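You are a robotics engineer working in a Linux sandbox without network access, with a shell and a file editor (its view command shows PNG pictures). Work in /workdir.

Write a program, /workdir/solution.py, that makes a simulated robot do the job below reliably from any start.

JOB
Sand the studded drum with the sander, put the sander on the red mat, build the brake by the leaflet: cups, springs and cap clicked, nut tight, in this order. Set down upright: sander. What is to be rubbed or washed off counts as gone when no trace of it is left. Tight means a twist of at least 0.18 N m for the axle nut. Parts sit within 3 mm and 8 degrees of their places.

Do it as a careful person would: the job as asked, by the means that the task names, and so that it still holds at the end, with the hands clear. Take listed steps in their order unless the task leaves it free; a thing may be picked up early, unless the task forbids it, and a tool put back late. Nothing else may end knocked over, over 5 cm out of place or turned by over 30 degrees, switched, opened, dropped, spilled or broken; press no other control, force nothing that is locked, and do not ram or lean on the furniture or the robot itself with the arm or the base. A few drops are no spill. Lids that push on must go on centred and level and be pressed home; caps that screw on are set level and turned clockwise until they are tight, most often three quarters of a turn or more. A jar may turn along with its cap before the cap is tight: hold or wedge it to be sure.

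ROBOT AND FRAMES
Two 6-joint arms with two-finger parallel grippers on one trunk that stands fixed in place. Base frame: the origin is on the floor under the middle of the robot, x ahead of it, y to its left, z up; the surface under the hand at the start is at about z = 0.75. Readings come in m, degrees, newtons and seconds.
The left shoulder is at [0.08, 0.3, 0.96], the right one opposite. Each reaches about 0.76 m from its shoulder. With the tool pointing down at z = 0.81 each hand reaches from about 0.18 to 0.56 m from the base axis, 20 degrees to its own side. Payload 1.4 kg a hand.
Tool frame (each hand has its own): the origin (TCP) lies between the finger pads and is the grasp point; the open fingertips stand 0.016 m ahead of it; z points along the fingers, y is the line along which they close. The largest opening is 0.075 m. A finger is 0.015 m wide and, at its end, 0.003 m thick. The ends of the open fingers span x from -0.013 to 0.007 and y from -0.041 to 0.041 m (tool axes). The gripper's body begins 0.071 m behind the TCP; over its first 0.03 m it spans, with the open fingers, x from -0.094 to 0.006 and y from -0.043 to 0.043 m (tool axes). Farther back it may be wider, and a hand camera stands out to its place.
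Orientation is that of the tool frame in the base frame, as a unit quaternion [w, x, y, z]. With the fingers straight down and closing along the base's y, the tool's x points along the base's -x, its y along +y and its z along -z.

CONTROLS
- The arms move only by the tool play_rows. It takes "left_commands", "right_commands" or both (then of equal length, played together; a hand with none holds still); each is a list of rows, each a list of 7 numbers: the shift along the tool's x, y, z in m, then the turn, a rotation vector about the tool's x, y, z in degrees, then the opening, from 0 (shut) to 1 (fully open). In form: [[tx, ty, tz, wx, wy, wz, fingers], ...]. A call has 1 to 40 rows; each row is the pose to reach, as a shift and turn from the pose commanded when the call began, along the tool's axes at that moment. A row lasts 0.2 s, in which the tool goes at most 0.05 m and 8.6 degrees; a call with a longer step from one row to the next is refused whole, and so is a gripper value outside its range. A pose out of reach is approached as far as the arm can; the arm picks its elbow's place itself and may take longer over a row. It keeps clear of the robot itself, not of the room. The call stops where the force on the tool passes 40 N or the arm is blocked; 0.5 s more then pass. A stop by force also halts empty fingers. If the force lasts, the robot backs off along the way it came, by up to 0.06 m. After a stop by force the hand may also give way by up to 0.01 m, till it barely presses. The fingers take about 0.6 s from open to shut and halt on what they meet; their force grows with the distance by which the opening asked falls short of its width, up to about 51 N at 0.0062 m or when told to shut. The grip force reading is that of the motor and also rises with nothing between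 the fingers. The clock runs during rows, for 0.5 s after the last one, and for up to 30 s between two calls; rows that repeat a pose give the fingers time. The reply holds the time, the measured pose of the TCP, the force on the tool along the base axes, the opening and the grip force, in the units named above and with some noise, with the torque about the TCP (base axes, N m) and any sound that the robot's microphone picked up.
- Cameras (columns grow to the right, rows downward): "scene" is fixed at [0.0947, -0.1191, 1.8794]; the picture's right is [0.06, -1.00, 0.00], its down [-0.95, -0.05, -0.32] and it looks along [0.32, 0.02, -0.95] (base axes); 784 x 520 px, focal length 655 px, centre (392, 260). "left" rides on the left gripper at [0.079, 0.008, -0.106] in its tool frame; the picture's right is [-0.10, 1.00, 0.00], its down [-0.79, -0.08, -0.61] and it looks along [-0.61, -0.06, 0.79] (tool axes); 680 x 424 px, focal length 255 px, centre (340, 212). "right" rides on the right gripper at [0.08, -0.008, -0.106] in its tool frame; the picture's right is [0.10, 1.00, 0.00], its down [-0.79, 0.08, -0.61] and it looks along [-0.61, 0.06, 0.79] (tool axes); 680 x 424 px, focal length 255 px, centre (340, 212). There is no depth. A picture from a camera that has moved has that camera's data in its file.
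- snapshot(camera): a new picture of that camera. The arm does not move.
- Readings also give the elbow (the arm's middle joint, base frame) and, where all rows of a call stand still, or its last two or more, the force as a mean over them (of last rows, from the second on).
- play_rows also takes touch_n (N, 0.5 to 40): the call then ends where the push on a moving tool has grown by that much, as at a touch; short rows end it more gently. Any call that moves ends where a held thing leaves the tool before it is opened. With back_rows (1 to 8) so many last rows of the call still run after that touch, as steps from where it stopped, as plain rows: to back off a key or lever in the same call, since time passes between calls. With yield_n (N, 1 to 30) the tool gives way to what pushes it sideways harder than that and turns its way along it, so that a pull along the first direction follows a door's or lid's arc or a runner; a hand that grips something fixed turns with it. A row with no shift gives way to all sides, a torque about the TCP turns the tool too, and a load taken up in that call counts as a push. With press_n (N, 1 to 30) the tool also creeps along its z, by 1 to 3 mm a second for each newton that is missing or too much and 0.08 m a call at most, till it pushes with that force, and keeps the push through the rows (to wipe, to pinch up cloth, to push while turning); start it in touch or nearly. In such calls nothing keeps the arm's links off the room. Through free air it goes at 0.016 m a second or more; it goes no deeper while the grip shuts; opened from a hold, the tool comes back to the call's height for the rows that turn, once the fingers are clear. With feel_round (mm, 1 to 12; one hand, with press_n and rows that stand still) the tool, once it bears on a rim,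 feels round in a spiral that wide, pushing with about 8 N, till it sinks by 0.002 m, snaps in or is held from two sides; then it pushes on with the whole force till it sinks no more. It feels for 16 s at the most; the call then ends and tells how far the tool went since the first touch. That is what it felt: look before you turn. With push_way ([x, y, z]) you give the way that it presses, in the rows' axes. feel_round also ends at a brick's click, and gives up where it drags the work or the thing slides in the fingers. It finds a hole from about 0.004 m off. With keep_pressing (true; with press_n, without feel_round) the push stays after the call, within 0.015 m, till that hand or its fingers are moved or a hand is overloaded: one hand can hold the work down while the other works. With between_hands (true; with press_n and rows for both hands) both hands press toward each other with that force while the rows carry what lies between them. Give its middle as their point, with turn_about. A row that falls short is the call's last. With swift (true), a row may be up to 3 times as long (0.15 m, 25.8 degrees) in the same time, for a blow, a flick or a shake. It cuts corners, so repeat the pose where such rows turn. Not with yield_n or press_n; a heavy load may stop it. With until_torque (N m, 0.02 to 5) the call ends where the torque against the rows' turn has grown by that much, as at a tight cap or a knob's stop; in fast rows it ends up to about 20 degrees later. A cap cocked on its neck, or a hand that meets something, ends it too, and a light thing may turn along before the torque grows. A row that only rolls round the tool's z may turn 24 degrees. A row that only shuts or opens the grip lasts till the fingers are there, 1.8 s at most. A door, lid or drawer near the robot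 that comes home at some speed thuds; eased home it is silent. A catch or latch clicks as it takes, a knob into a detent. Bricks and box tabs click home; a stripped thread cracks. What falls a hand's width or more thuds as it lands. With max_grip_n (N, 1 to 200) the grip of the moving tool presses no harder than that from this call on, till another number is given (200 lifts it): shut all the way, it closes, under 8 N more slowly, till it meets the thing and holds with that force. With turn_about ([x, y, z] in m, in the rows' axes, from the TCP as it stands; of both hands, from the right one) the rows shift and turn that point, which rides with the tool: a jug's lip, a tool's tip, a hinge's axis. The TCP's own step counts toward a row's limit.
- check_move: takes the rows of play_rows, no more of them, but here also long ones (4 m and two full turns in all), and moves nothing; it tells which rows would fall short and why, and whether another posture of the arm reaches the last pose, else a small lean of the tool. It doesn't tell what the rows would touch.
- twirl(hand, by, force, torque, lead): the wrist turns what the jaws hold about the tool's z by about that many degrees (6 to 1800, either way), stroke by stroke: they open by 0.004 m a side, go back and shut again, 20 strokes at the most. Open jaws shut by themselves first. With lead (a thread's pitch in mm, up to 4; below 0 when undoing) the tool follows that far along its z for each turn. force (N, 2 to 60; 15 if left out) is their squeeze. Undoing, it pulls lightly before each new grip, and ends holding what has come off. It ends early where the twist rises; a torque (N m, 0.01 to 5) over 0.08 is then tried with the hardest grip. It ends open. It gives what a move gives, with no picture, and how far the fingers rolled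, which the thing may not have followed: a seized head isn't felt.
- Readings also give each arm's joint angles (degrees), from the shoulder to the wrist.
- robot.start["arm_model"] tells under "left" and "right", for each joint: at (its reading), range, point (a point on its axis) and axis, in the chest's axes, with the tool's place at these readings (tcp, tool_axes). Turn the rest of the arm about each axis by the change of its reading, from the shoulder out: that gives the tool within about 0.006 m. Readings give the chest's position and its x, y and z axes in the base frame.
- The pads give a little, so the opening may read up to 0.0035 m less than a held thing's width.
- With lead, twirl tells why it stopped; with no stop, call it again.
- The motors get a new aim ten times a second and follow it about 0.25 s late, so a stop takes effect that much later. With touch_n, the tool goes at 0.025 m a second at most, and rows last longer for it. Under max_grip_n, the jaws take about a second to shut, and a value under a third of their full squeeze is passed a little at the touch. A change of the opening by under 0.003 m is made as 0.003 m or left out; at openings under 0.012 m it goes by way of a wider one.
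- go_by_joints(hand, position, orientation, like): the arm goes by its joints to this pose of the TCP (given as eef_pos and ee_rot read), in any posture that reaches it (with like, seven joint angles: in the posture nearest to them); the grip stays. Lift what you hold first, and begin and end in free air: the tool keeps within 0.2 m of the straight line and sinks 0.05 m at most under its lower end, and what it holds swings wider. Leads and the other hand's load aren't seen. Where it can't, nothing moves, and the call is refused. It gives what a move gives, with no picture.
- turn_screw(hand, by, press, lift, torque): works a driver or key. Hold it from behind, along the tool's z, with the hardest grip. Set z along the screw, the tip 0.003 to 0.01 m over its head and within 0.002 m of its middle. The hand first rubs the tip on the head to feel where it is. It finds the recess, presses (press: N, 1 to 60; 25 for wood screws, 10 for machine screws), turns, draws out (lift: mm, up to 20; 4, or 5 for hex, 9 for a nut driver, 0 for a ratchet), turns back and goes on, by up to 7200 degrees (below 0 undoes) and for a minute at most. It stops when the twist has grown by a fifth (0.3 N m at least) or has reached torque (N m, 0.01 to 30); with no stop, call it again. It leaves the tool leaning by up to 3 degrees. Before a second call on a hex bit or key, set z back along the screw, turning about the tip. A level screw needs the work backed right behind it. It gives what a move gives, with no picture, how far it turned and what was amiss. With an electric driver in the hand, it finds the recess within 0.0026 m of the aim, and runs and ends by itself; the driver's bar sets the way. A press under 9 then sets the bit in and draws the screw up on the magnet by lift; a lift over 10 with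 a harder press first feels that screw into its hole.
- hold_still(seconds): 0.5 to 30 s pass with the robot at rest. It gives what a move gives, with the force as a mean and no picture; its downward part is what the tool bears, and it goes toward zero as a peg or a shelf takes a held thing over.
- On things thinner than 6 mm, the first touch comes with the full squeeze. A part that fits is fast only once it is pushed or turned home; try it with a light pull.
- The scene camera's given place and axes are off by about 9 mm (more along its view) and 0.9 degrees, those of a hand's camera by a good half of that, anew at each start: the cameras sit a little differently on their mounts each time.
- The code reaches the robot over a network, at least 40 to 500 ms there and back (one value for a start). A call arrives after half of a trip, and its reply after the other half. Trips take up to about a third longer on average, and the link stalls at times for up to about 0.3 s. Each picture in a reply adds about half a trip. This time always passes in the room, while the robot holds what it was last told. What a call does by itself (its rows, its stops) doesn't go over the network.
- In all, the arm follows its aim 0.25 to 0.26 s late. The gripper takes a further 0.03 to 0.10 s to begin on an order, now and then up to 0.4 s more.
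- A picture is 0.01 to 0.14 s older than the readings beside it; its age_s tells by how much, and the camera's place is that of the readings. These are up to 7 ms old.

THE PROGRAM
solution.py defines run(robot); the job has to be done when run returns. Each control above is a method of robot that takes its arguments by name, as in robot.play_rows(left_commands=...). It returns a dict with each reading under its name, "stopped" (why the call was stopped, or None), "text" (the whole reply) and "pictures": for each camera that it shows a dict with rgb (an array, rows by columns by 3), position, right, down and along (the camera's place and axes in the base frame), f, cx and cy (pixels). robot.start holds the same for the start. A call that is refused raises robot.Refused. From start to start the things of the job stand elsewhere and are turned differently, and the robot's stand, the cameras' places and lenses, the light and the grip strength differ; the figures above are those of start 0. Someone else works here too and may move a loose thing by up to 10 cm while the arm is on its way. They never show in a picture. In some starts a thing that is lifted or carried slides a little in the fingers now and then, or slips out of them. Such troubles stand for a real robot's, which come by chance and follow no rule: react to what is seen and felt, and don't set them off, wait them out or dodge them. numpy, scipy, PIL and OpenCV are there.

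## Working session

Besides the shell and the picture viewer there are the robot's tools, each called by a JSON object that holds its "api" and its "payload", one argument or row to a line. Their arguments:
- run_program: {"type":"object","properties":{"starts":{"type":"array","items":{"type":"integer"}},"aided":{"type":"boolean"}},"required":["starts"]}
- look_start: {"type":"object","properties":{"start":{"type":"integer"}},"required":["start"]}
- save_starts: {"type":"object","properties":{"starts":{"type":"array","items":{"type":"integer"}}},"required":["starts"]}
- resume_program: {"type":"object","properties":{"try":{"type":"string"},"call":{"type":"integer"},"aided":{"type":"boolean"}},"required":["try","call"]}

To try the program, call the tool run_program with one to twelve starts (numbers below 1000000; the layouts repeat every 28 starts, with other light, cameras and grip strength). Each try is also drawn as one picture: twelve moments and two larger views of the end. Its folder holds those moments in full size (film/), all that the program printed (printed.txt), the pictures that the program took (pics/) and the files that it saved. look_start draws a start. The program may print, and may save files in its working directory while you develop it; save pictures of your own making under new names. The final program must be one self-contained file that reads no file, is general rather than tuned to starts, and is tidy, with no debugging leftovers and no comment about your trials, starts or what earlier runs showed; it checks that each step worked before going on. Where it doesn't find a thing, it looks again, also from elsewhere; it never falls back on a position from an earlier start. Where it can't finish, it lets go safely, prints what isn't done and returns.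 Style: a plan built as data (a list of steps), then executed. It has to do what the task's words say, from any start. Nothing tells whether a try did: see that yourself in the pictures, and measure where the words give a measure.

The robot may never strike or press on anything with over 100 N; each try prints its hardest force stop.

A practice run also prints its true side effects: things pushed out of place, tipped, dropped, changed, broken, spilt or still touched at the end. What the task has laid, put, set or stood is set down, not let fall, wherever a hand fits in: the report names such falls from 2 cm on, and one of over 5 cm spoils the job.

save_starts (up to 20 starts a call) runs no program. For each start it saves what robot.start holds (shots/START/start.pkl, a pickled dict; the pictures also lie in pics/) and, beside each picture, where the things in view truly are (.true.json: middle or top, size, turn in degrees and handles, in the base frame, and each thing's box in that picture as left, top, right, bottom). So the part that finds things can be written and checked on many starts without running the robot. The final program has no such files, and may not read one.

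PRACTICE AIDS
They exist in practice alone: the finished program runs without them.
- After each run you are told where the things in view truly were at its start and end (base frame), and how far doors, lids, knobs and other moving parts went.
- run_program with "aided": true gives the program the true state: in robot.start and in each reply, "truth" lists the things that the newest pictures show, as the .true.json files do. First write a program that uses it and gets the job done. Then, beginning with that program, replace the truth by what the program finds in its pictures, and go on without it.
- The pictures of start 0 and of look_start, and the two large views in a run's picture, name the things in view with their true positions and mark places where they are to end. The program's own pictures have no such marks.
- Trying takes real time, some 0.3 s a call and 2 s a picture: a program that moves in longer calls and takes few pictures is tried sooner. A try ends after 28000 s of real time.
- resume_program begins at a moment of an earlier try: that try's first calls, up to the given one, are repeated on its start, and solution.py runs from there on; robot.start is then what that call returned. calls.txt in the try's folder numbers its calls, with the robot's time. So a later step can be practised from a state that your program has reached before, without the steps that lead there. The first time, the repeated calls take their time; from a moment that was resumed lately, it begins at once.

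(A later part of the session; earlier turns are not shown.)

```bash
cd /workdir; cat src/j_cell.py src/k_route.py src/m_sand.py
```

```text
# ---------------------------------------------------------------------------------------------
# The cell: both hands and all known things; looking and travelling.
# ---------------------------------------------------------------------------------------------

# What belongs to the work station, in the plate's frame: two fixtures, and the neighbouring job with its leaflet.
FIXTURES = {RACK: shift(70, 200), STAND: shift(-180, -35)}
KEEP_OUT = np.concatenate([cloud(prism(box(*plan), 0, height, GREY).faces, 8) for plan, height in
                          (((-150, 40, -900, -540), 145), ((80, 260, -1000, -725), 280))])
LOOSE_IN_HAND = np.array([0.5, 0.1, 0.5, 1.0, 2.5, 0.7])
SLID_IN_HAND = np.array([3.0, 0.3, 3.0, 2.0, 8.0, 2.0])
NUDGED = np.array([6.0, 6.0, 0.0, 0.0, 0.0, 6.0])


def unroll(spring, picture, eye, pose, hiders):
    """A coil looks the same however it is rolled: rolls a spring to where its hooks show, and tells whether it did."""
    rolls = np.arange(-180, 180, 6)
    points = apply(inv(eye) @ pose @ rx(rolls), HOOK_LINE).reshape(-1, 3)
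    redness = np.log(picture.smooth + 8) @ np.float32(PAINTS["red"])
    on, beside = (picture.sample(picture.project(points[:, None] + np.c_[ring(radius), np.zeros(16)]), redness)
                  for radius in (1.1, 4.5))
    ridges = (np.percentile(on, 85, axis=1) - np.percentile(beside, 65, axis=1)) * 2
    shown = (picture.shows(points) & ~hidden(points, apply(inv(eye), hiders))
             & ~hidden(3 * points, apply(inv(eye) @ pose, SPRING_COIL.faces)))
    scores = np.where(shown, ridges.clip(0, 1) - 0.3, 0).reshape(len(rolls), -1).sum(1)
    scores = ndimage.uniform_filter1d(scores, 3, mode="wrap")
    if scores.max() > 1 and abs(rolls[scores.argmax()]) > 20: LOG("roll", rolls[scores.argmax()], float(scores.max()), float(scores[np.abs(rolls) < 20].max()), TT(spring))
    if scores.max() < max(scores[np.abs(rolls) < 20].max(), 0.9) + 1.3:
        return False
    spring.base = spring.base @ rx(rolls[scores.argmax()])
    return True


class Watcher:
    """The fixed camera over the bench."""

    side, held, sights, fingers = "scene", None, [], NO_FACES

    def __init__(self, robot, belief):
        self.robot, self.belief, self.told = robot, belief, Picture(robot.start["pictures"]["scene"]).told
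        belief.reset("scene", [6.0, 6.0, 10.0, 0.7, 0.7, 0.7])

    def camera(self, x):
        return self.belief.stepped(x, "scene", self.told, self.told)

    @property
    def eye(self):
        return self.camera(self.belief.mean)[0]

    def snapshot(self):
        return Picture(self.robot.snapshot(camera="scene")["pictures"]["scene"])


class Cell:
    def __init__(self, robot):
        self.robot, self.belief = robot, Belief()
        self.watcher = Watcher(robot, self.belief)
        self.hands = [Hand(robot, self.belief, side) for side in SIDES]
        self.things, self.plate = [], None
        self.fitted, self.clicked = {}, set()   # the thing in each seat; the things that have clicked home
        self.lost = set()

    def add(self, kind, pose, sigma):
        self.things.append(Thing(self.belief, kind, pose, sigma))
        return self.things[-1]

    def the(self, kind):
        return next(thing for thing in self.things if thing.kind is kind)

    @property
    def marks(self):
        """What shows where the brake is."""
        return [thing for thing in self.things if thing.kind is DRUM and thing.holder is self.plate] or [self.plate]

    def other(self, hand):
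        return self.hands[1 - self.hands.index(hand)]

    def room(self, hand, without=()):
        points = [apply(thing.pose, thing.kind.points) for thing in self.things
                  if thing not in without and not isinstance(thing.holder, Hand)]
        if self.other(hand).stays:
            points.append(self.other(hand).points)
        points.append(apply(self.plate.pose, KEEP_OUT) if self.plate else np.zeros((1, 3)))
        held = hand.held
        load = apply(inv(hand.pose) @ held.pose, held.kind.points[::len(held.kind.points) // 250 + 1]) if held else np.zeros((0, 3))
        return Room(hand, np.concatenate(points), load)

    def travel(self, hand, goal, jaws=None):
        """Goes to a pose by a free way."""
        if not self.other(hand).parked and not self.other(hand).stays:
            self.park(self.other(hand))
        self.move(hand, goal, jaws)

    def move(self, hand, goal, jaws=None):
        opening = hand.opening if jaws is None else max(jaws, hand.opening)
        way = self.room(hand).way(hand.pose, goal, opening)
        if way is None:
            raise NoWay(f"no free way for the {hand.side} hand")
        joints = [hand.joints_for(pose) for pose in way]
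        hand.parked = False
        trouble = hand.follow(joints + joints[-1:], jaws)
        LOG("moved", hand.side[0], len(joints), np.abs(hand.joints - joints[-1]).max(), np.linalg.norm((hand.pose - goal)[:3, 3]))
        if trouble or np.abs(hand.joints - joints[-1]).max() > 6:
            raise Failed(f"the {hand.side} hand was held up on its way")

    def back_off(self, hand, distance):
        hand.go(self.room(hand).clear_of(hand.pose, distance), 12)
        hand.sync()

    def park(self, hand):
        s = SIDES[hand.side]
        self.move(hand, tool_pose([260, s * 580, 220], s * 55, 28))
        hand.parked = True

    def park_all(self):
        for hand in self.hands:
            if not hand.parked:
                self.park(hand)

    def hiders(self, camera):
        """What of the robot may hide things from a camera."""
        return np.concatenate([hand.body if hand is camera else hand.solid for hand in self.hands])

    def look(self, hand, things, reach=0, picture=None, least=0.42, spreads=SPREADS):
        """Takes a picture and sharpens the belief by it; tells whether the things were where they are thought to be."""
        picture = picture or hand.snapshot()
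        if hand.held in things:
            hand.held.loosen(LOOSE_IN_HAND)
        eye = inv(hand.eye)
        near = [thing for thing in self.things if thing not in things
                and picture.shows(apply(eye @ thing.pose, thing.kind.points[::40])).any()]
        hiders = np.concatenate([self.hiders(hand)] + [apply(thing.pose, thing.kind.shape.faces) for thing in near])

        def fitted(things, reach):
            sights = [thing.sight for thing in things] + hand.sights
            fit = self.belief.fit(picture, hand.camera, sights, hiders, reach, spreads)
            if any(unroll(thing, picture, hand.camera(fit.mean)[0], thing.frame(fit.mean)[0], np.r_[hiders, hand.fingers])
                   for thing in things if thing.kind is SPRING):
                fit = self.belief.fit(picture, hand.camera, sights, hiders, reach, spreads)
            good = fit.surprise < 8 and all(score > least or count < 15 for score, count, _ in zip(fit.scores, fit.counts, things))
            DEBUG(self, hand, picture, things, fit, good)
            return fit, good

        fit, good = fitted(things, reach)
        for loose in things:
            if not good and loose is not self.plate and loose.holder in (None, hand):
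                loose.loosen(SLID_IN_HAND if loose.holder else NUDGED)
                fit, good = fitted(sorted(things, key=lambda thing: thing is not loose), max(reach, 16))
        if good:
            self.belief.accept(fit)
        return good


# ---------------------------------------------------------------------------------------------
# Routes: which hand takes a thing by which grasp, and where it is set down for a new grasp.
# ---------------------------------------------------------------------------------------------

REGRASP_COST = 1.5
FREE_BENCH = box(-215, 100, -390, 340)   # in the plate's frame
BEARING_TOP, COIL_FLAT = 12.0, 4.8
ACROSS_BEARING = ((0, 6.5), (0, -6.5), (8, 0), (-8, 0))


@dataclass
class Leg:
    """One carry: the thing counts as lying at `source` for the grasp, and is put at `target`."""
    hand: Hand
    grasp: Grasp
    source: np.ndarray
    target: np.ndarray
    final: bool


class Holds:
    """The cost of holding a thing at each of some places by each hand and grasp; rough until it is checked."""

    def __init__(self, rooms, pairs, places, spare, costs=0.0, rise=0.0):
        self.rooms, self.pairs, self.places = rooms, pairs, places
        self.openings = np.minimum([grasp.width + spare for _, grasp in pairs], FULL_OPENING)
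        self.grasps = np.array([grasp.pose for _, grasp in pairs])
        self.lifts = np.array([shift(z=grasp.above * bool(rise)) for _, grasp in pairs])
        self.costs = np.zeros((*places.shape[:2], len(pairs))) + costs
        for (hand, room), place in itertools.product(rooms.items(), range(len(places))):
            own = np.array([pair[0] is hand for pair in pairs])
            self.costs[place][:, own] += room.bounds(self.tools(places[place, :, None], own), self.openings[own], rise)
        self.checked = self.costs == np.inf
        self.best = self.costs.min(1)

    def tools(self, poses, pairs):
        return self.lifts[pairs] @ poses @ self.grasps[pairs]

    def turn(self, place, pair):
        return self.costs[place, :, pair].argmin()

    def pose(self, place, pair):
        return self.places[place, self.turn(place, pair)]

    def check(self, place, pair):
        """Makes a cost exact; tells whether it was so already."""
        key = place, self.turn(place, pair), pair
        if self.checked[key]:
            return True
        self.costs[key] += self.rooms[self.pairs[pair][0]].crowding(self.tools(self.places[key[:2]], pair), self.openings[pair]) - 0.15
        self.checked[key], self.best[place, pair] = True, self.costs[place, :, pair].min()
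        return False

    def choose(self):
        """The best hand, grasp and pose of the thing for the first place, or None."""
        while not self.check(0, self.best[0].argmin()):
            pass
        pair = self.best[0].argmin()
        LOG("choose", self.best[0, pair], self.pairs[pair][0].side, lean(self.pairs[pair][1].pose))
        return (*self.pairs[pair], self.pose(0, pair)) if self.best[0, pair] < np.inf else None


def best_hold(cell, thing, grasps, spare):
    rooms = {hand: cell.room(hand, [thing]) for hand in cell.hands}
    pairs = [(hand, grasp) for hand in cell.hands for grasp in grasps]
    costs = [grasp.cost + hand.parked / 2 for hand, grasp in pairs]
    hold = pairs and Holds(rooms, pairs, (thing.pose @ thing.kind.turns)[None], spare, costs).choose()
    if not hold:
        raise Failed(f"no hand can get at the {thing.kind.name}") if thing in cell.fitted.values() else Lost(thing, "is out of reach")
    return hold


def bench_spots(cell, thing, allowed=lambda spot: True):
    """Poses in which a thing can lie on an open part of the bench, each with its cost."""
    others = np.concatenate([apply(other.pose, other.kind.points[::4])[:, :2] for other in cell.things if other is not thing])
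    size = np.linalg.norm(thing.kind.points - thing.kind.middle, axis=1).max()
    low, high = FREE_BENCH[0] + size / 3, FREE_BENCH[2] - size / 3
    grid = apply(cell.plate.pose, np.mgrid[low[0]:high[0]:15, low[1]:high[1]:15, 0:1].reshape(3, -1).T)[:, :2]
    space = cKDTree(others).query(grid)[0] - size
    reach = np.min([np.abs(np.linalg.norm(grid - shoulder(side)[:2], axis=1) - 380) for side in SIDES], 0)
    costs = np.clip(1 - space / 45, 0, None)
    spots, taken = [], []
    for k in np.argsort(costs + reach / 400):
        if space[k] > 8 and len(taken) < 10 and all(np.linalg.norm(grid[k] - place) > 70 for place in taken) and allowed(grid[k]):
            taken.append(grid[k])
            yaws = np.arange(0, 360 / (2 if thing.kind in (CYLINDER, SANDER) else 1), 30) if len(thing.kind.turns) < 4 else [0]
            spots += [(shift(*grid[k]) @ rz(yaw) @ lying(thing.kind, 0), costs[k]) for yaw in yaws]
    return spots


def spots_for(cell, thing):
    """Where a thing can be set down for a new grasp."""
    kind = thing.kind
    spots = bench_spots(cell, thing)
    if kind is CYLINDER:
        spots += [(cell.plate.pose @ shift(x, y, DECK) @ rz(yaw), 0.5)
                  for x in (-30, 30) for y in (-42, 42) for yaw in range(0, 180, 15)]
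    if kind is SPRING:
        spots += [(pose @ rx(48), cost) for pose, cost in spots[:36]]
        for bearing in (other for other in cell.things if other.kind is BEARING and not other.holder):
            room, top = cell.room(cell.hands[0], [thing, bearing]), shift(*apply(bearing.pose, [0, 0, BEARING_TOP + COIL_FLAT]))
            poses = [top @ rz(yaw) @ shift(*aside) @ rx(roll)
                     for roll, end in ((0, 180), (60, 360)) for yaw in range(0, end, 30) for aside in ACROSS_BEARING]
            spots += [(pose, 0.3) for pose in poses if room.gap(apply(pose, kind.points[::5])) > 8]
    return spots


def route(cell, thing, goals, rise, strictness=4.0):
    """The first leg of the best way to bring a thing to one of some poses, or None; seats are entered from a rise."""
    kind, holder = thing.kind, thing.holder
    rooms = {hand: cell.room(hand, [thing]) for hand in cell.hands}
    pairs = [(hand, grasp) for hand in cell.hands for grasp in kind.grasps]
    if holder in cell.hands:
        pairs += [(holder, holder.grasp), (holder, replace(holder.grasp, pose=inv(thing.pose) @ holder.pose))]
    own_costs = np.array([grasp.cost for _, grasp in pairs])
    last_costs = np.array([grasp.last for _, grasp in pairs])
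    ends = Holds(rooms, pairs, np.array([goals]), *((3, last_costs, rise) if rise else (kind.spare,)))
    first = Holds(rooms, pairs, (thing.pose @ kind.turns)[None], kind.spare, own_costs)
    if holder in cell.hands:
        first.costs[:], first.checked[:] = np.inf, True
        first.costs[0, 0, -2:] = strictness * (0.2 if holder.grasp.above else 1), 0   # as it was meant, and as it is
        if twist(pairs[-1][1].pose, holder.grasp.pose) > 25:
            first.costs[0, 0, -2] = np.inf
        first.best = first.costs.min(1)
    spots, spot_costs = zip(*spots_for(cell, thing))
    stops = Holds(rooms, pairs, np.array(spots)[:, None] @ kind.turns, kind.spare)
    retake = np.where(np.arange(len(pairs)) < 2 * len(kind.grasps), own_costs, np.inf)
    for count in itertools.count():
        to_go, tables = ends.best[0], []
        for _ in range(3):
            takes = stops.best + (retake + to_go)
            puts = stops.best + (takes.min(1) + spot_costs + REGRASP_COST)[:, None]
            tables.append((to_go, takes, puts))
            to_go = np.minimum(to_go, puts.min(0))
        pair = (first.best[0] + to_go).argmin()
        total = first.best[0, pair] + to_go[pair]
        if total == np.inf:
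            return None
        steps = [(first, 0, pair)]
        for direct, takes, puts in tables[::-1]:
            if puts[:, pair].min() < direct[pair]:
                spot = puts[:, pair].argmin()
                steps += [(stops, spot, pair), (stops, spot, takes[spot].argmin())]
                pair = steps[-1][2]
        steps.append((ends, 0, pair))
        if all([holds.check(place, pair) for holds, place, pair in steps]):
            holds, place, pair = steps[1]
            LOG("route", kind.name, total, count, *[f"{pairs[p][0].side[0]}{p % len(kind.grasps)}@{h.pose(s, p)[:3, 3].round().astype(int)}:{h.best[s, p]:.1f}" for h, s, p in steps])
            return Leg(*pairs[pair], first.pose(0, pair), holds.pose(place, pair), holds is ends)




# ---------------------------------------------------------------------------------------------
# Sanding: the drum's cone is rubbed eighth by eighth, with the pad as flat as the arm allows.
# ---------------------------------------------------------------------------------------------

CONE_MIDDLE = np.insert(CONE.mean(0), 1, 0)
CONE_DOWN = unit(np.insert(CONE[0] - CONE[1], 1, 0))
CONE_NORMAL = np.cross(CONE_DOWN, [0, 1, 0])
EIGHTHS = 22.5 + 45 * np.arange(8)
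PAD = np.c_[box(-30, 30, -16, 16), np.zeros(4)]
RUB_FORCE, RUB_DRAG, STROKES = 7.0, 0.25, 18
RUBBED = np.array([1.5, 1.5, 0, 0, 0, 1.5])   # how far the drum may shift under a rub
RUSTY = 0.27


def rubbing(drum, attitudes, angle, lift=0.0):
    """Poses of the sander, in some attitudes, whose pad touches the middle of the cone at an angle."""
    place = drum.pose @ rz(angle)
    normal, corners = place[:3, :3] @ CONE_NORMAL, apply(attitudes, PAD)
    heights = corners @ normal
    heights -= heights.min(-1, keepdims=True)
    weights = np.exp(-heights / 2)
    weights /= weights.sum(-1, keepdims=True)
    contact = (weights[..., None] * (corners - heights[..., None] * normal)).sum(-2)
    poses = attitudes.copy()
    poses[..., :3, 3] = apply(place, CONE_MIDDLE) + lift * normal - contact
    return poses


def rubbing_attitude(cell, hand, drum, angle, tried):
    """The attitude of the held sander, unlike some that were tried, in which its pad lies flattest on the cone at an angle."""
    room, grasp = cell.room(hand), inv(hand.held.pose) @ hand.pose
    pitch, swing, roll = np.mgrid[0:66:6, -40:41:10, -90:91:15].reshape(3, -1)
    attitudes = rz(heading(drum.pose[:3, 3] - shoulder(hand.side))) @ ry(180 - pitch) @ rx(swing) @ rz(roll) @ inv(grasp)
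    attitudes[:, :3, 3] = 0
    tools = np.stack([rubbing(drum, attitudes, angle + aside, lift) @ grasp for aside, lift in ((-16, 7), (16, 7), (0, 25))], 1)
    slants = np.degrees(np.arccos(attitudes[:, :3, 2] @ (drum.pose @ rz(angle))[:3, :3] @ CONE_NORMAL))
    costs = strain(room.joints(tools)).max(1) + slants / 25
    for attitude in tried:
        costs += 2 * np.exp(-np.square(attitudes - attitude).sum((1, 2)) / 0.5)
    for k in np.argsort(costs)[:400]:
        if costs[k] < np.inf and room.free(tools[k], hand.opening).min() > 2.5:
            LOG("rub", angle, slants[k], pitch[k], swing[k], roll[k])
            return attitudes[k]
    raise Failed("a part of the drum is out of the sander's reach")


def rub(cell, hand, drum, angle, tried):
    sander, attitude = hand.held, rubbing_attitude(cell, hand, drum, angle, tried)
    tried.append(attitude)

    def at(aside, lift=0.0):
        return tool_for(hand, rubbing(drum, attitude, angle + aside, lift))

    cell.travel(hand, at(0, 25))
    if not cell.look(hand, [drum, sander], 12):
        cell.travel(hand, next_view(outlooks(cell, hand, apply(drum.pose, DRUM.middle))))
        if not cell.look(hand, [drum], 24):
            raise Lost(drum)
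        cell.travel(hand, at(0, 25))
    place, aims = (drum.pose @ rz(angle))[:3, :3], hand.lead(hand.line(at(0, 2), 8))
    hand.bears = apply(inv(hand.pose) @ sander.pose, [0, 0, 0])
    for stroke, aside in itertools.product(range(STROKES), (-5, 4, 13, 14)):
        way = (-1) ** stroke
        hand.push = RUB_FORCE * place @ (np.array([0, way * RUB_DRAG, 0]) - CONE_NORMAL)
        aims += hand.lead([hand.joints_for(at(way * aside))])
    hand.push = np.zeros(3)
    trouble = hand.play(aims + hand.lead([hand.joints_for(at(0, lift)) for lift in (0, 10, 25)]))
    LOG("rubbed", trouble, TT(drum))
    drum.loosen(RUBBED)
    hand.sync()


def rusty_ones(cell, hand, drum, angles):
    """Those of some eighths of the cone that are more orange than the drum's bare top."""
    slant = CONE_MIDDLE + np.outer([-7, -3, 1, 5], CONE_DOWN)
    patches = apply(rz(np.add.outer(angles, np.linspace(-15, 15, 9))), slant).reshape(len(angles), -1, 3)
    normals, tints = apply(rz(angles), [CONE_NORMAL]), np.ma.masked_all((len(angles), 1))
    views = [outlooks(cell, hand, apply(drum.pose, patch.mean(0)), drum.pose[:3, :3] @ unit(normal[0] + UP))
             for patch, normal in zip(patches, normals)]
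    for _ in range(12):
        outward = apply(drum.pose, patches[:, 0]) @ unit(drum.pose[:3, 3] - shoulder(hand.side))
        cell.travel(hand, next_view(views[np.lexsort([-outward, tints.count(1)])[0]]))
        picture = hand.snapshot()
        if not cell.look(hand, [drum], 20, picture):
            raise Lost(drum)
        eye = inv(hand.eye)
        faces = np.concatenate([hand.body, *(apply(sight.frame(cell.belief.mean)[0], sight.shape.faces)
                                             for sight in [*hand.sights, hand.held.sight, drum.sight])])

        def orange(points):
            seen = apply(eye @ drum.pose, points.reshape(-1, 3))
            red, _, blue = picture.sample(picture.project(seen)[None])[0].T
            shown = picture.shows(seen) & ~hidden(seen, apply(eye, faces), 4)
            return np.ma.array(np.log((red + 5) / (blue + 5)), mask=~shown).reshape(points.shape[:-1])

        tint = orange(patches) - np.ma.median(orange(np.c_[ring(41, 40), np.full(40, 66)]))
        tint[(unit(inv(eye @ drum.pose)[:3, 3] - patches) * normals).sum(-1) < 0.25] = np.ma.masked
        tints = np.ma.hstack([tints, tint])
        LOG("tint", (np.ma.median(tint, 1) * 100).filled(-99).astype(int).tolist(), tint.count(1).tolist())
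        if tints.count(1).min() >= 24:
            return angles[np.ma.median(tints, 1) > RUSTY]
    raise Failed("a part of the drum cannot be seen")
```

```bash
cd /workdir; cat src/p_find.py src/q_survey.py
```

```text
# ---------------------------------------------------------------------------------------------
# Finding: a kind's paint is sought all over the bench, and the best places are tried by its edges.
# ---------------------------------------------------------------------------------------------

CELL_SIZE, PROBES = 3.0, 80


@functools.cache
def probes(kind, lie):
    """For each paint: points of a lying thing that have it, and points just round the thing."""
    points = apply(lying(kind, lie), kind.points)
    low, high = points[:, :2].min(0) - 12, points[:, :2].max(0) + 12
    plan = np.mgrid[low[0]:high[0]:1.5, low[1]:high[1]:1.5].reshape(2, -1).T
    distances, nearest = cKDTree(points[:, :2]).query(plan)
    around = np.c_[plan, points[nearest, 2]][(distances > 6) & (distances < 8)]
    ends = np.abs(kind.points[:, 0]) > kind.waist
    parts = {kind.paint: points[~ends], "dark": points[ends]} if ends.any() else {kind.paint: points}
    return {paint: [group[np.linspace(0, len(group) - 1, PROBES).astype(int)] for group in (part, around)]
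            for paint, part in parts.items()}


def lying(kind, lie):
    """A thing's pose with its middle over the origin; lie 0 is on the bench, 1 on a fixture."""
    return shift(*-apply(kind.lies[lie], kind.middle)[:2]) @ kind.lies[lie]


class View:
    """A picture from a known place. doubt: about that place, in degrees."""

    def __init__(self, picture, eye, hiders, doubt=0.5):
        self.picture, self.eye, self.hiders, self.doubt = picture, eye, hiders, doubt

    def uncovered(self, faces):
        """Which pixels are clear of some triangles."""
        faces, covered = apply(inv(self.eye), faces), np.zeros(self.picture.rgb.shape[:2], np.uint8)
        for corners in self.picture.project(faces[(faces[..., 2] > 5).all(1)]).clip(-9000, 9000).astype(np.int32):
            cv2.fillConvexPoly(covered, corners, 1)
        return cv2.dilate(covered, np.ones((5, 5), np.uint8)) == 0


class Search:
    """Looks for things within a box on the bench, given in some frame, in some views."""

    doubt = np.array([10, 10, 0.3, 0.05, 0.05, 8])   # about a place that the paint shows

    def __init__(self, frame, area, views, known=()):
        self.grid, self.size = frame @ shift(*area[0]), ((area[2] - area[0]) / CELL_SIZE).astype(int)
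        self.views, self.faces = [], [NO_FACES]
        for view in views:
            view.open = view.uncovered(view.hiders)
            view.weights = self.weights(view).astype(np.float32)
            weights = view.weights * self.chart(view, view.open, 0)
            if weights.sum() > 300:
                colours = np.log(view.picture.smooth + 8)
                view.colours = colours - np.median(self.chart(view, colours, 0)[weights > 0.2 * weights.max()], 0)
                self.views.append(view)
        self.fixtures, self.taken = np.zeros((2, *self.size), np.uint8)
        for thing in known:
            self.note(thing.kind, thing.pose)

    def note(self, kind, pose):
        """Takes a known thing into account."""
        faces, fixture = apply(pose, kind.shape.faces), kind in FIXTURES
        for corners in (apply(inv(self.grid), faces[faces[..., 2].min(1) < 50])[..., 1::-1] / CELL_SIZE).round():
            cv2.fillConvexPoly(self.fixtures if fixture else self.taken, corners.astype(np.int32), 1)
        if not fixture:
            self.faces.append(faces)
            for view in self.views:
                view.open &= view.uncovered(faces)

    def berths(self, kind):
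        """The ways in which a thing may rest: its lie, the height of its floor, and where it can do so."""
        roomy = ndimage.distance_transform_edt(1 - self.taken) * CELL_SIZE > min(np.ptp(kind.points[:, :2], axis=0).min() / 2, 10)
        return [(lie, 0, roomy & (self.fixtures == lie)) for lie in range(len(kind.lies))]

    def spots(self, view, height):
        """Maps (row, column, 1) of the grid at a height to the camera's frame."""
        return (inv(view.eye) @ self.grid @ shift(z=height))[:3, [0, 1, 3]] * [CELL_SIZE, CELL_SIZE, 1]

    def chart(self, view, image, height):
        lens = np.r_[np.c_[view.picture.focal * np.eye(2), view.picture.centre], [UP]]
        return cv2.warpPerspective(image.astype(np.float32), (lens @ self.spots(view, height))[:, [1, 0, 2]],
                                   tuple(self.size[::-1]), flags=cv2.INTER_LINEAR | cv2.WARP_INVERSE_MAP)

    def weights(self, view):
        """How sharply a view shows each place: pixels to the mm, up to 1."""
        depth = np.tensordot(self.spots(view, 0)[2], [*np.indices(self.size), np.ones(self.size)], 1)
        return np.where(depth > 50, view.picture.focal * np.sqrt(view.eye[2, 3] / depth.clip(50) ** 3), 0).clip(0, 1)

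    def candidates(self, kind, count):
        """The poses at which the paint best fills the thing and stays out of what is round it."""
        reach = np.linalg.norm(kind.points[:, :2] - kind.middle[:2], axis=1).max()
        margin = int((reach + 16) / CELL_SIZE) + 2

        @functools.cache
        def likeness(paint, view):
            mixes = [view.colours @ np.float32(PAINTS[name]) for name in paint.split()]
            return np.dstack([np.maximum.reduce(mixes).clip(0, 1) * view.open, view.open])

        @functools.cache
        def layer(paint, level):
            sums = sum(self.chart(view, likeness(paint, view), 6 * level) * view.weights[..., None] for view in self.views)
            patches = cv2.morphologyEx(sums[..., 0] / (sums[..., 1] + 0.15), cv2.MORPH_TOPHAT, np.ones((2 * margin - 7,) * 2))
            return np.pad(patches, margin)

        def mean(paint, points):
            cells = np.round(points / [CELL_SIZE, CELL_SIZE, 6] + [margin, margin, 0]).astype(int)
            return sum(layer(paint, level)[i:i + self.size[0], j:j + self.size[1]] for i, j, level in cells) / len(cells)

        def score(lie, pose):
            parts = [mean(paint, apply(pose, inside)) - mean(paint, apply(pose, around))
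                     for paint, (inside, around) in probes(kind, lie).items()]
            return np.clip(parts, 0, None).prod(0) ** (1 / len(parts))

        tries = [(lie, shift(z=floor) @ rz(yaw), where)
                 for lie, floor, where in self.berths(kind) for yaw in yaws_to_try(kind, kind.lies[lie])]
        scores = np.array([score(lie, pose) * where for lie, pose, where in tries], np.float32)
        found = []
        for _ in range(count):
            k, i, j = np.unravel_index(scores.argmax(), scores.shape)
            lie, pose, _ = tries[k]
            found.append((float(scores[k, i, j]), self.grid @ shift(i * CELL_SIZE, j * CELL_SIZE) @ pose @ lying(kind, lie)))
            alike = [other[:3, 0] @ pose[:3, 0] > 0.8 for _, other, _ in tries]
            near = int(reach / CELL_SIZE / 2) + 3
            scores[alike, max(i - near, 0):i + near + 1, max(j - near, 0):j + near + 1] = -1
        return found

    def clearest(self, kind, pose, count):
        points = apply(pose, kind.points[::len(kind.points) // 60])
        merits = []
        for view in self.views:
            seen = apply(inv(view.eye), points)
            shown = view.picture.shows(seen) & (view.picture.sample(view.picture.project(seen)[None], np.uint8(view.open))[0] > 0)
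            merits.append(shown.mean() ** 2 * view.picture.focal / np.linalg.norm(seen.mean(0)))
        return [self.views[k] for k in np.argsort(merits)[::-1][:count] if merits[k] > 0.2 * max(merits)]

    def tried(self, kind, pose):
        """A pose made exact by the edges in the clearest views, and the share of the edges that were met."""
        belief, met, count = Belief(), 0.0, 10
        thing, astray = Thing(belief, kind, pose, self.doubt), min(np.ptp(kind.points[:, :2], axis=0).max() / 10, 15)
        for view in self.clearest(kind, pose, 3):
            belief.reset(view, [2, 2, 2] + [view.doubt] * 3)
            camera = functools.partial(belief.stepped, key=view, pose=view.eye, pivot=view.eye)
            reach, astray = view.picture.focal * (view.doubt / 40 + astray / np.linalg.norm((view.eye - pose)[:3, 3])), 0
            fit = belief.fit(view.picture, camera, [thing.sight], np.concatenate([view.hiders, *self.faces]), round(reach))
            belief.accept(fit)
            if kind is SPRING:
                unroll(thing, view.picture, camera(belief.mean)[0], thing.pose, np.concatenate([view.hiders, *self.faces]))
            met, count = met + fit.scores[0] * fit.counts[0] * np.exp(-fit.surprise ** 2 / 100), count + fit.counts[0]
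        return met / count, thing.pose

    def find(self, kinds, count=4):
        """The best find of one of some kinds, as its merit, kind and pose."""
        finds = [(paint, kind, pose) for kind in kinds for paint, pose in self.candidates(kind, count * kind.faint)]
        best = max(paint for paint, _, _ in finds)
        tries = [(paint + 0.2 * (kind.faint - 1), kind, *self.tried(kind, pose @ nearby))
                 for paint, kind, pose in finds if paint >= 0.6 * best / kind.faint for nearby in kind.nearby]
        paint, kind, edges, pose = max(tries, key=lambda found: found[0] + 2 * found[2])
        self.last = sorted([(round(t[0], 2), round(float(t[2]), 2)) for t in tries], key=lambda t: -t[0] - 2 * t[1])[:3]
        return paint + 2 * edges, kind, pose


class Rummage(Search):
    """Looks for a thing that may have come down askew and on top of others."""

    doubt = np.array([10, 10, 4, 8, 8, 8])

    def __init__(self, spot, views, known, name):
        super().__init__(shift(*spot[:2]), box(-120, 120, -120, 120), views, [thing for thing in known if thing.kind.name == name])
        self.faces += [apply(thing.pose, thing.kind.shape.faces) for thing in known]
        spindle = np.concatenate([NO_FACES] + [apply(thing.pose, SPINDLE.faces) for thing in known if thing.kind is PLATE])
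        for view in self.views:
            view.open &= view.uncovered(spindle)
        points = np.concatenate([apply(inv(self.grid) @ thing.pose, thing.kind.points) for thing in known])
        self.tops = np.zeros(self.size + 2)
        np.maximum.at(self.tops, tuple(np.clip(points[:, :2] / CELL_SIZE + 1.5, 0, self.size + 1).astype(int).T), points[:, 2])
        self.tops = self.tops[1:-1, 1:-1]

    def berths(self, kind):
        highest = ndimage.maximum_filter(self.tops, int(np.ptp(kind.points, axis=0).max() / CELL_SIZE))
        lowest = ndimage.minimum_filter(self.tops, 5)
        return [(0, floor, (highest > floor - 4) & (lowest < floor + 8)) for floor in np.arange(0, min(highest.max(), 140) + 4, 6)]


def yaws_to_try(kind, lie):
    if len(kind.turns) > 6 or kind in (PLATE, DRUM):
        return [0]
    if kind is LEAFLET:
        return np.arange(-66, 67, 6)   # it faces the robot
    return np.arange(0, 360 / (len(kind.turns) if lean(lie) < 1 else 1), 15)


# ---------------------------------------------------------------------------------------------
# The survey: the plate is found, the hands are measured against it, and then all else is sought.
# ---------------------------------------------------------------------------------------------

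SIGHT_LINE = unit([-0.25, 0.0, 1.0])   # from a hand's camera, clear of the fingers
AHEAD, WORK_AREA = box(200, 1000, -500, 600), box(-320, 360, -500, 520)
SURVEY_SPOTS = ((-170, 320), (30, 300), (220, 300), (100, 110), (-170, 110), (-160, -110), (40, -240), (-160, -340))
WANTED = (DRUM, MAT, SANDER, RIGHT_SHOE, LEFT_SHOE, CAP, BEARING, BEARING, SPACER, WASHER, SPRING, SPRING, NUT, CUP, CUP, CYLINDER)
JUST_FOUND, ASTRAY = np.array([[6, 6, 0.3, 0.05, 0.05, 3], [5, 5, 4, 7, 7, 7]])
LEAST_MERITS = (1.6, 1.55, 1.45, 1.3)   # of a find, round by round


def outlooks(cell, hand, point, facing=None):
    """Ever new poses from which a hand's camera has a point in clear view, rather from where it is facing; each with its cost."""
    yaw, pitch, swing, distance = np.mgrid[-45:46:15, -15:56:10, -20:21:20, 170:531:30].reshape(4, -1)
    poses = rz(heading(point - shoulder(hand.side)) + yaw) @ ry(180 - pitch) @ rx(swing)
    poses[:, :3, 3] = point - apply(poses, [hand.mount[:3, 3]])[:, 0] - distance[:, None] * (poses[:, :3, :3] @ SIGHT_LINE)
    room = cell.room(hand)
    joints = room.joints(poses)
    costs = strain(joints) + np.abs(distance - 230) / 50 + np.abs(pitch - 10) / 40 + np.where(poses[:, 2, 3] > 135, 0, np.inf)
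    if facing is not None:
        costs += np.degrees(np.arccos(-poses[:, :3, :3] @ SIGHT_LINE @ facing)) / 6
    near = point + unit(apply(poses, [hand.mount[:3, 3]])[:, 0] - point)[:, None] * np.arange(45, 130, 12)[:, None]
    costs[costs < np.inf] += 3 * (1 - room.gap(near[costs < np.inf]) / 20)   # for what stands in the line of sight
    while costs.min() < np.inf:
        k = costs.argmin()
        if room.free(poses[k:k + 1], FULL_OPENING)[0] >= WAY_MARGIN:
            yield costs[k], poses[k]
            costs += 4 * np.exp(-np.nansum(np.square(joints - joints[k]), axis=1) / 30 ** 2)
        costs[k] = np.inf


def next_view(outlook):
    for _, pose in outlook:
        return pose
    raise Failed("there is no clear view")


def view_from(cell, camera, doubt=0.5):
    picture = camera.snapshot()
    if cell.plate:
        cell.look(camera, cell.marks, 0, picture)
    return View(picture, camera.eye, np.r_[cell.hiders(camera), camera.fingers], doubt)


def views_of(cell, spots, ranks):
    """Views of some spots on the bench, from the outlooks of some ranks of the better hand, and a view of it all."""
    shots, views = [], []
    for spot, rank in itertools.product(spots, ranks):
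        options = [(*option, hand) for hand in cell.hands for option in itertools.islice(outlooks(cell, hand, spot), rank, rank + 1)]
        shots += sorted(options, key=lambda option: option[0])[:1]
    for _, pose, hand in sorted(shots, key=lambda shot: (shot[2].parked, shot[2].side)):
        with contextlib.suppress(NoWay):
            cell.travel(hand, pose, None if hand.held else FULL_OPENING)
            views.append(view_from(cell, hand))
    cell.park_all()
    return views + [view_from(cell, cell.watcher)]


def seek(cell, wanted, spots):
    """Finds a thing for each of some kinds: first at some spots, then all over the bench and from other sides."""
    wanted, views = list(wanted), []
    for attempt, least in enumerate(LEAST_MERITS):
        views += views_of(cell, spots, [attempt])
        search, spots = Search(cell.plate.pose, WORK_AREA, views, cell.things), []
        for kind in list(wanted):
            merit, like, pose = search.find(SHOES if kind in SHOES else [kind], 4 + attempt)
            pose = pose @ rz(0 if like is kind else 180)
            LOG("seek", attempt, kind.name, f"{merit:.2f}", apply(inv(cell.plate.pose), pose[:3, 3]), search.last)
            if merit > least:
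                search.note(kind, pose)
                cell.add(kind, pose, doubt_of(kind))
                wanted.remove(kind)
            else:
                spots += [apply(pose, kind.middle)] if kind is not LEAFLET else survey_spots(cell)[4:6]
        if not wanted:
            return
        if attempt and LEAFLET not in wanted:
            spots += survey_spots(cell)
    raise Failed(f"the {wanted[0].name} is nowhere to be seen")


def doubt_of(kind):
    """About a thing that has just been found where it lies flat."""
    return JUST_FOUND + (kind is SPRING or kind in TIPPED) * np.array([0, 0, 0.3, 3, 3, 0])


def find_again(cell, thing):
    """Finds a thing that has been moved or has fallen; it may lie on its side, or on top of others."""
    place, name = apply(thing.pose, thing.kind.middle) * [1, 1, 0], thing.kind.name
    on_plate = np.linalg.norm((place - cell.plate.pose[:3, 3])[:2]) < 100
    kinds = [kind for kind in dict.fromkeys(WANTED + TIPPED) if kind.name == name]
    others = [other for other in cell.things if other is not thing]
    thing.put(shift(*place) @ lying(thing.kind, 0), JUST_FOUND)
    views, spots = views_of(cell, [place + SHOE_WEB * on_plate * UP], [0, 1]), []
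    for attempt, least in enumerate(LEAST_MERITS):
        if attempt:
            views += views_of(cell, spots, [attempt + 1])
        merit, kind, pose = Search(cell.plate.pose, WORK_AREA, views, others).find(kinds, 4 + attempt)
        doubt, middle = doubt_of(kind), apply(pose, kind.middle)
        LOG("again", attempt, name, kind in TIPPED, f"{merit:.2f}", middle)
        spots = [middle] + survey_spots(cell) * (attempt == 1)
        if thing.kind not in (DRUM, MAT) and (merit < least or cell.room(cell.hands[0], [thing]).gap(apply(pose, kind.points)) < 10):
            perched = Rummage(place if merit < least else middle, views, others, name).find(kinds, 4 + attempt)
            LOG("perched", perched[1] in TIPPED, f"{perched[0]:.2f}", pose_step(perched[2]))
            spots += [apply(perched[2], kind.middle)]
            if perched[0] > merit + 0.08:
                (merit, kind, pose), doubt = perched, ASTRAY
        if merit > least:
            thing.kind = kind
            return thing.put(pose, doubt)
    raise Hopeless(f"the {name} is nowhere to be seen")


def survey_spots(cell):
    return [apply(cell.plate.pose, [*spot, 0]) for spot in SURVEY_SPOTS]


def find_plate(cell):
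    """Finds the plate with cameras that are not yet measured."""
    views = [view_from(cell, cell.watcher, 1.0)]
    for hand in cell.hands:
        cell.belief.accept(cell.belief.fit(hand.snapshot(), hand.camera, hand.sights, hand.body, 0, (8, *SPREADS)))
        hand.go(shift(z=max(185 - hand.pose[2, 3], 0)) @ hand.pose @ ry(-15))
        hand.sync()
    for yaw in (-15, 10, -40):
        for hand in cell.hands:
            side = SIDES[hand.side]
            cell.move(hand, tool_pose([330, side * 200, 235], side * yaw, 15))
            views.append(view_from(cell, hand, 4.0))
            cell.park(hand)
        views.append(view_from(cell, cell.watcher, 1.0))
        search = Search(np.eye(4), AHEAD, views)
        merit, _, pose = search.find([PLATE], 8)
        LOG("plate", merit, pose_step(pose), search.last)
        if merit > 1.1:
            return cell.add(PLATE, shift(*pose[:2, 3]), [15, 15, 0.7, 0.01, 0.01, 6])
    raise Failed("the backing plate is nowhere to be seen")


def turn_plate(cell, hand, picture):
    """Turns the plate's pose to where its pins fit a picture best."""
    base = shift(*cell.plate.base[:2, 3])

    def merit(yaw):
        cell.plate.base = base @ rz(yaw)
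        return cell.belief.fit(picture, hand.camera, [cell.plate.sight], hand.solid, 60, (12, 8, *SPREADS)).scores[0]

    cell.plate.base = base @ rz(max(range(-60, 61, 10), key=merit))


def measure_hand(cell, hand, first):
    """Looks at the plate from several sides, which shows the arm's and the camera's errors."""
    good = 0
    for _, pose in itertools.islice(outlooks(cell, hand, apply(cell.plate.pose, [0, 0, 60])), 12):
        with contextlib.suppress(NoWay):
            cell.travel(hand, pose)
            picture = hand.snapshot()
            if first and not good:
                turn_plate(cell, hand, picture)
            good += cell.look(hand, [cell.plate], 60 if good < 3 else 10, picture, 0.53, (12, 8, *SPREADS))
        if good == 5:
            return
    raise Failed(f"the {hand.side} hand cannot make out the backing plate")


def nearer_hand(cell, thing):
    return min(cell.hands, key=lambda hand: distance_from(hand, thing))


def tell_shoes_apart(cell):
    """The shoes are mirror images with much the same outline; a close look at each shows which is which."""
    shoes = [cell.the(kind) for kind in SHOES]
    views = views_of(cell, [apply(shoe.pose, shoe.kind.middle) for shoe in shoes], [0])
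    search = Search(cell.plate.pose, WORK_AREA, views, [thing for thing in cell.things if thing not in shoes])
    ways = [[(*search.tried(kind, shoe.pose @ rz(0 if kind is shoe.kind else 180)), kind) for shoe, kind in zip(shoes, kinds)]
            for kinds in (SHOES, SHOES[::-1])]
    LOG("shoes", [[round(float(f[0]), 2) for f in way] for way in ways])
    for shoe, (_, pose, kind) in zip(shoes, max(ways, key=lambda way: way[0][0] + way[1][0])):
        shoe.kind = kind
        shoe.put(pose, JUST_FOUND)


def survey(cell):
    cell.things, cell.plate, cell.lost = [], None, set()
    cell.plate = find_plate(cell)
    nearer = nearer_hand(cell, cell.plate)
    measure_hand(cell, nearer, True)
    measure_hand(cell, cell.other(nearer), False)
    cell.park_all()
    cell.look(cell.watcher, [cell.plate], 24)
    for kind, pose in FIXTURES.items():
        cell.add(kind, cell.plate.pose @ pose, RESTING)
    seek(cell, [LEAFLET], apply(cell.plate.pose, [(30, 120, 60), (30, -120, 60)]))
    seek(cell, WANTED, survey_spots(cell))
    tell_shoes_apart(cell)
```

```bash
cd /workdir; ls runs | tail -12; ls runs/067_start40; grep -n "saved\|FAILED\|carry plan" runs/067_start40/log.txt | cut -c1-220 | head -60; cat tmp/raw.py; cat tmp/lg
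```

```text
066_start38
066_start40
066_start42
066_start43
067_start30
067_start32
067_start33
067_start35
067_start38
067_start40
067_start42
067_start43
calls.pkl
calls.txt
film
film.png
log.txt
pics
printed.txt
solution.py
state_125.pkl
state_135.pkl
state_192.pkl
state_239.pkl
state_268.pkl
state_333.pkl
state_358.pkl
state_416.pkl
state_459.pkl
state_491.pkl
state_556.pkl
state_69.pkl
110:[69] saved before 1 69
179:[125] saved before 2 125
191:[135] saved before 3 135
233:[192] saved before 4 192
242:[200] FAILED lay the right shoe on its pins the right shoe is not where it should be fit:2895 insert:2858 fetch:1720 take:1670 go:954 follow:945 play:889 check_hold:905
274:[239] saved before 5 239
295:[268] saved before 6 268
351:[333] saved before 7 333
374:[358] saved before 8 358
427:[416] saved before 9 416
470:[459] saved before 10 459
504:[491] saved before 11 491
542:[525] FAILED slide the spacer down the spindle the spacer sat askew fit:2896 check_seat:2851
570:[556] saved before 12 556
572:[556] carry plan 3.8 [ -35.  -245.    -0.4] 49.8 [21 15] 40
593:[580] carry plan 3.5 [ -35.  -245.    -0.3] 50.2 [21 16] 50
605:[595] carry plan 4.8 [ -35.6 -245.9   -0.1] 59.7 [21 16] 50
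626:[631] FAILED lower the drum over the shoes the drum is not where it should be fit_drum:2920 bear:2225 step:2180
638:[642] carry plan 4.9 [ -35.6 -248.3   -0. ] 59.7 [21 16] 50
658:[679] FAILED lower the drum over the shoes the drum is not where it should be fit_drum:2920 bear:2225 step:2180
670:[690] carry plan 5.0 [ -35.6 -248.4   -0. ] 59.9 [21 16] 50
690:[721] FAILED lower the drum over the shoes the drum is not where it should be fit_drum:2920 bear:2225 step:2180
702:[732] carry plan 4.9 [ -35.6 -248.3   -0. ] 59.8 [21 16] 50
722:[766] FAILED lower the drum over the shoes the drum is not where it should be fit_drum:2920 bear:2225 step:2180
734:[777] carry plan 4.9 [ -35.3 -248.2   -0. ] 59.8 [21 16] 50
754:[811] FAILED lower the drum over the shoes the drum is not where it should be fit_drum:2920 bear:2225 step:2180
766:[822] carry plan 4.9 [ -35.6 -248.4   -0. ] 59.9 [21 16] 50
786:[858] FAILED lower the drum over the shoes the drum is not where it should be fit_drum:2920 bear:2225 step:2180
798:[869] carry plan 4.8 [ -35.7 -248.    -0.1] 59.7 [21 16] 50
818:[906] FAILED lower the drum over the shoes the drum is not where it should be fit_drum:2920 bear:2225 step:2180
830:[917] carry plan 4.9 [ -35.4 -248.7   -0. ] 59.7 [21 16] 50
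850:[950] FAILED lower the drum over the shoes the drum is not where it should be fit_drum:2920 bear:2225 step:2180
862:[961] carry plan 4.8 [ -35.6 -248.8   -0. ] 59.5 [21 16] 50
882:[999] FAILED lower the drum over the shoes the drum is not where it should be fit_drum:2920 bear:2225 step:2180
894:[1010] carry plan 4.7 [ -36.  -248.6   -0. ] 59.3 [21 16] 50
914:[1045] FAILED lower the drum over the shoes the drum is not where it should be fit_drum:2920 bear:2225 step:2180
926:[1056] carry plan 4.7 [ -35.5 -248.5   -0.1] 59.4 [21 16] 50
946:[1097] FAILED lower the drum over the shoes the drum is not where it should be fit_drum:2920 bear:2225 step:2180
958:[1108] carry plan 4.7 [ -35.5 -248.7   -0. ] 59.3 [21 16] 50
978:[1145] FAILED lower the drum over the shoes the drum is not where it should be fit_drum:2920 bear:2225 step:2180
990:[1156] carry plan 4.7 [ -35.8 -248.8   -0. ] 59.3 [21 16] 50
1010:[1195] FAILED lower the drum over the shoes the drum is not where it should be fit_drum:2920 bear:2225 step:2180
1022:[1206] carry plan 4.7 [ -35.8 -248.4   -0. ] 59.2 [21 16] 50
1042:[1246] FAILED lower the drum over the shoes the drum is not where it should be fit_drum:2920 bear:2225 step:2180
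from tools import *
run,a,b=sys.argv[1],int(sys.argv[2]),int(sys.argv[3]); n=0
for name,kw,r in calls(run):
    if name in('view','overlay','start'): continue
    n+=1
    if a<=n<=b:
        if isinstance(r,str): print(n,name,'REFUSED',r[:200]); continue
        if name=='snapshot': print(n,name,kw['camera']); continue
        sides=[s for s in('left','right') if s+'_commands' in kw or kw.get('hand')==s]
        print(n,name[:6],*[f"{s[0]} {np.round(np.array(r[s+'_eef_pos'])*1000-BENCH).astype(int).tolist()} q{np.round(r[s+'_joint angles']).astype(int).tolist()} o{r[s+'_opening']*1000:.0f} F{np.round(r[s+'_ft_force']).astype(int).tolist()}" for s in sides],np.round(kw['like'],0).tolist() if 'like' in kw else '',(r.get('stopped') or '')[:100])
#!/bin/bash
# tmp/lg run_start from to [grep] [width]
cd /workdir; awk -v a=$2 -v b=$3 '{match($0,/^\[[0-9]+\]/); n=substr($0,2,RLENGTH-2)+0} n>=a && n<=b' runs/${1%_*}_start${1#*_}/log.txt | grep -v '   T' | grep -E "${4:-.}" | sed -E 's/\.0,/,/g; s/\.0\]/]/g; s/  */ /g; s/\[ /[/g; s/\. / /g; s/, /,/g; s/wheel //g' | cut -c1-${5:-150}
```

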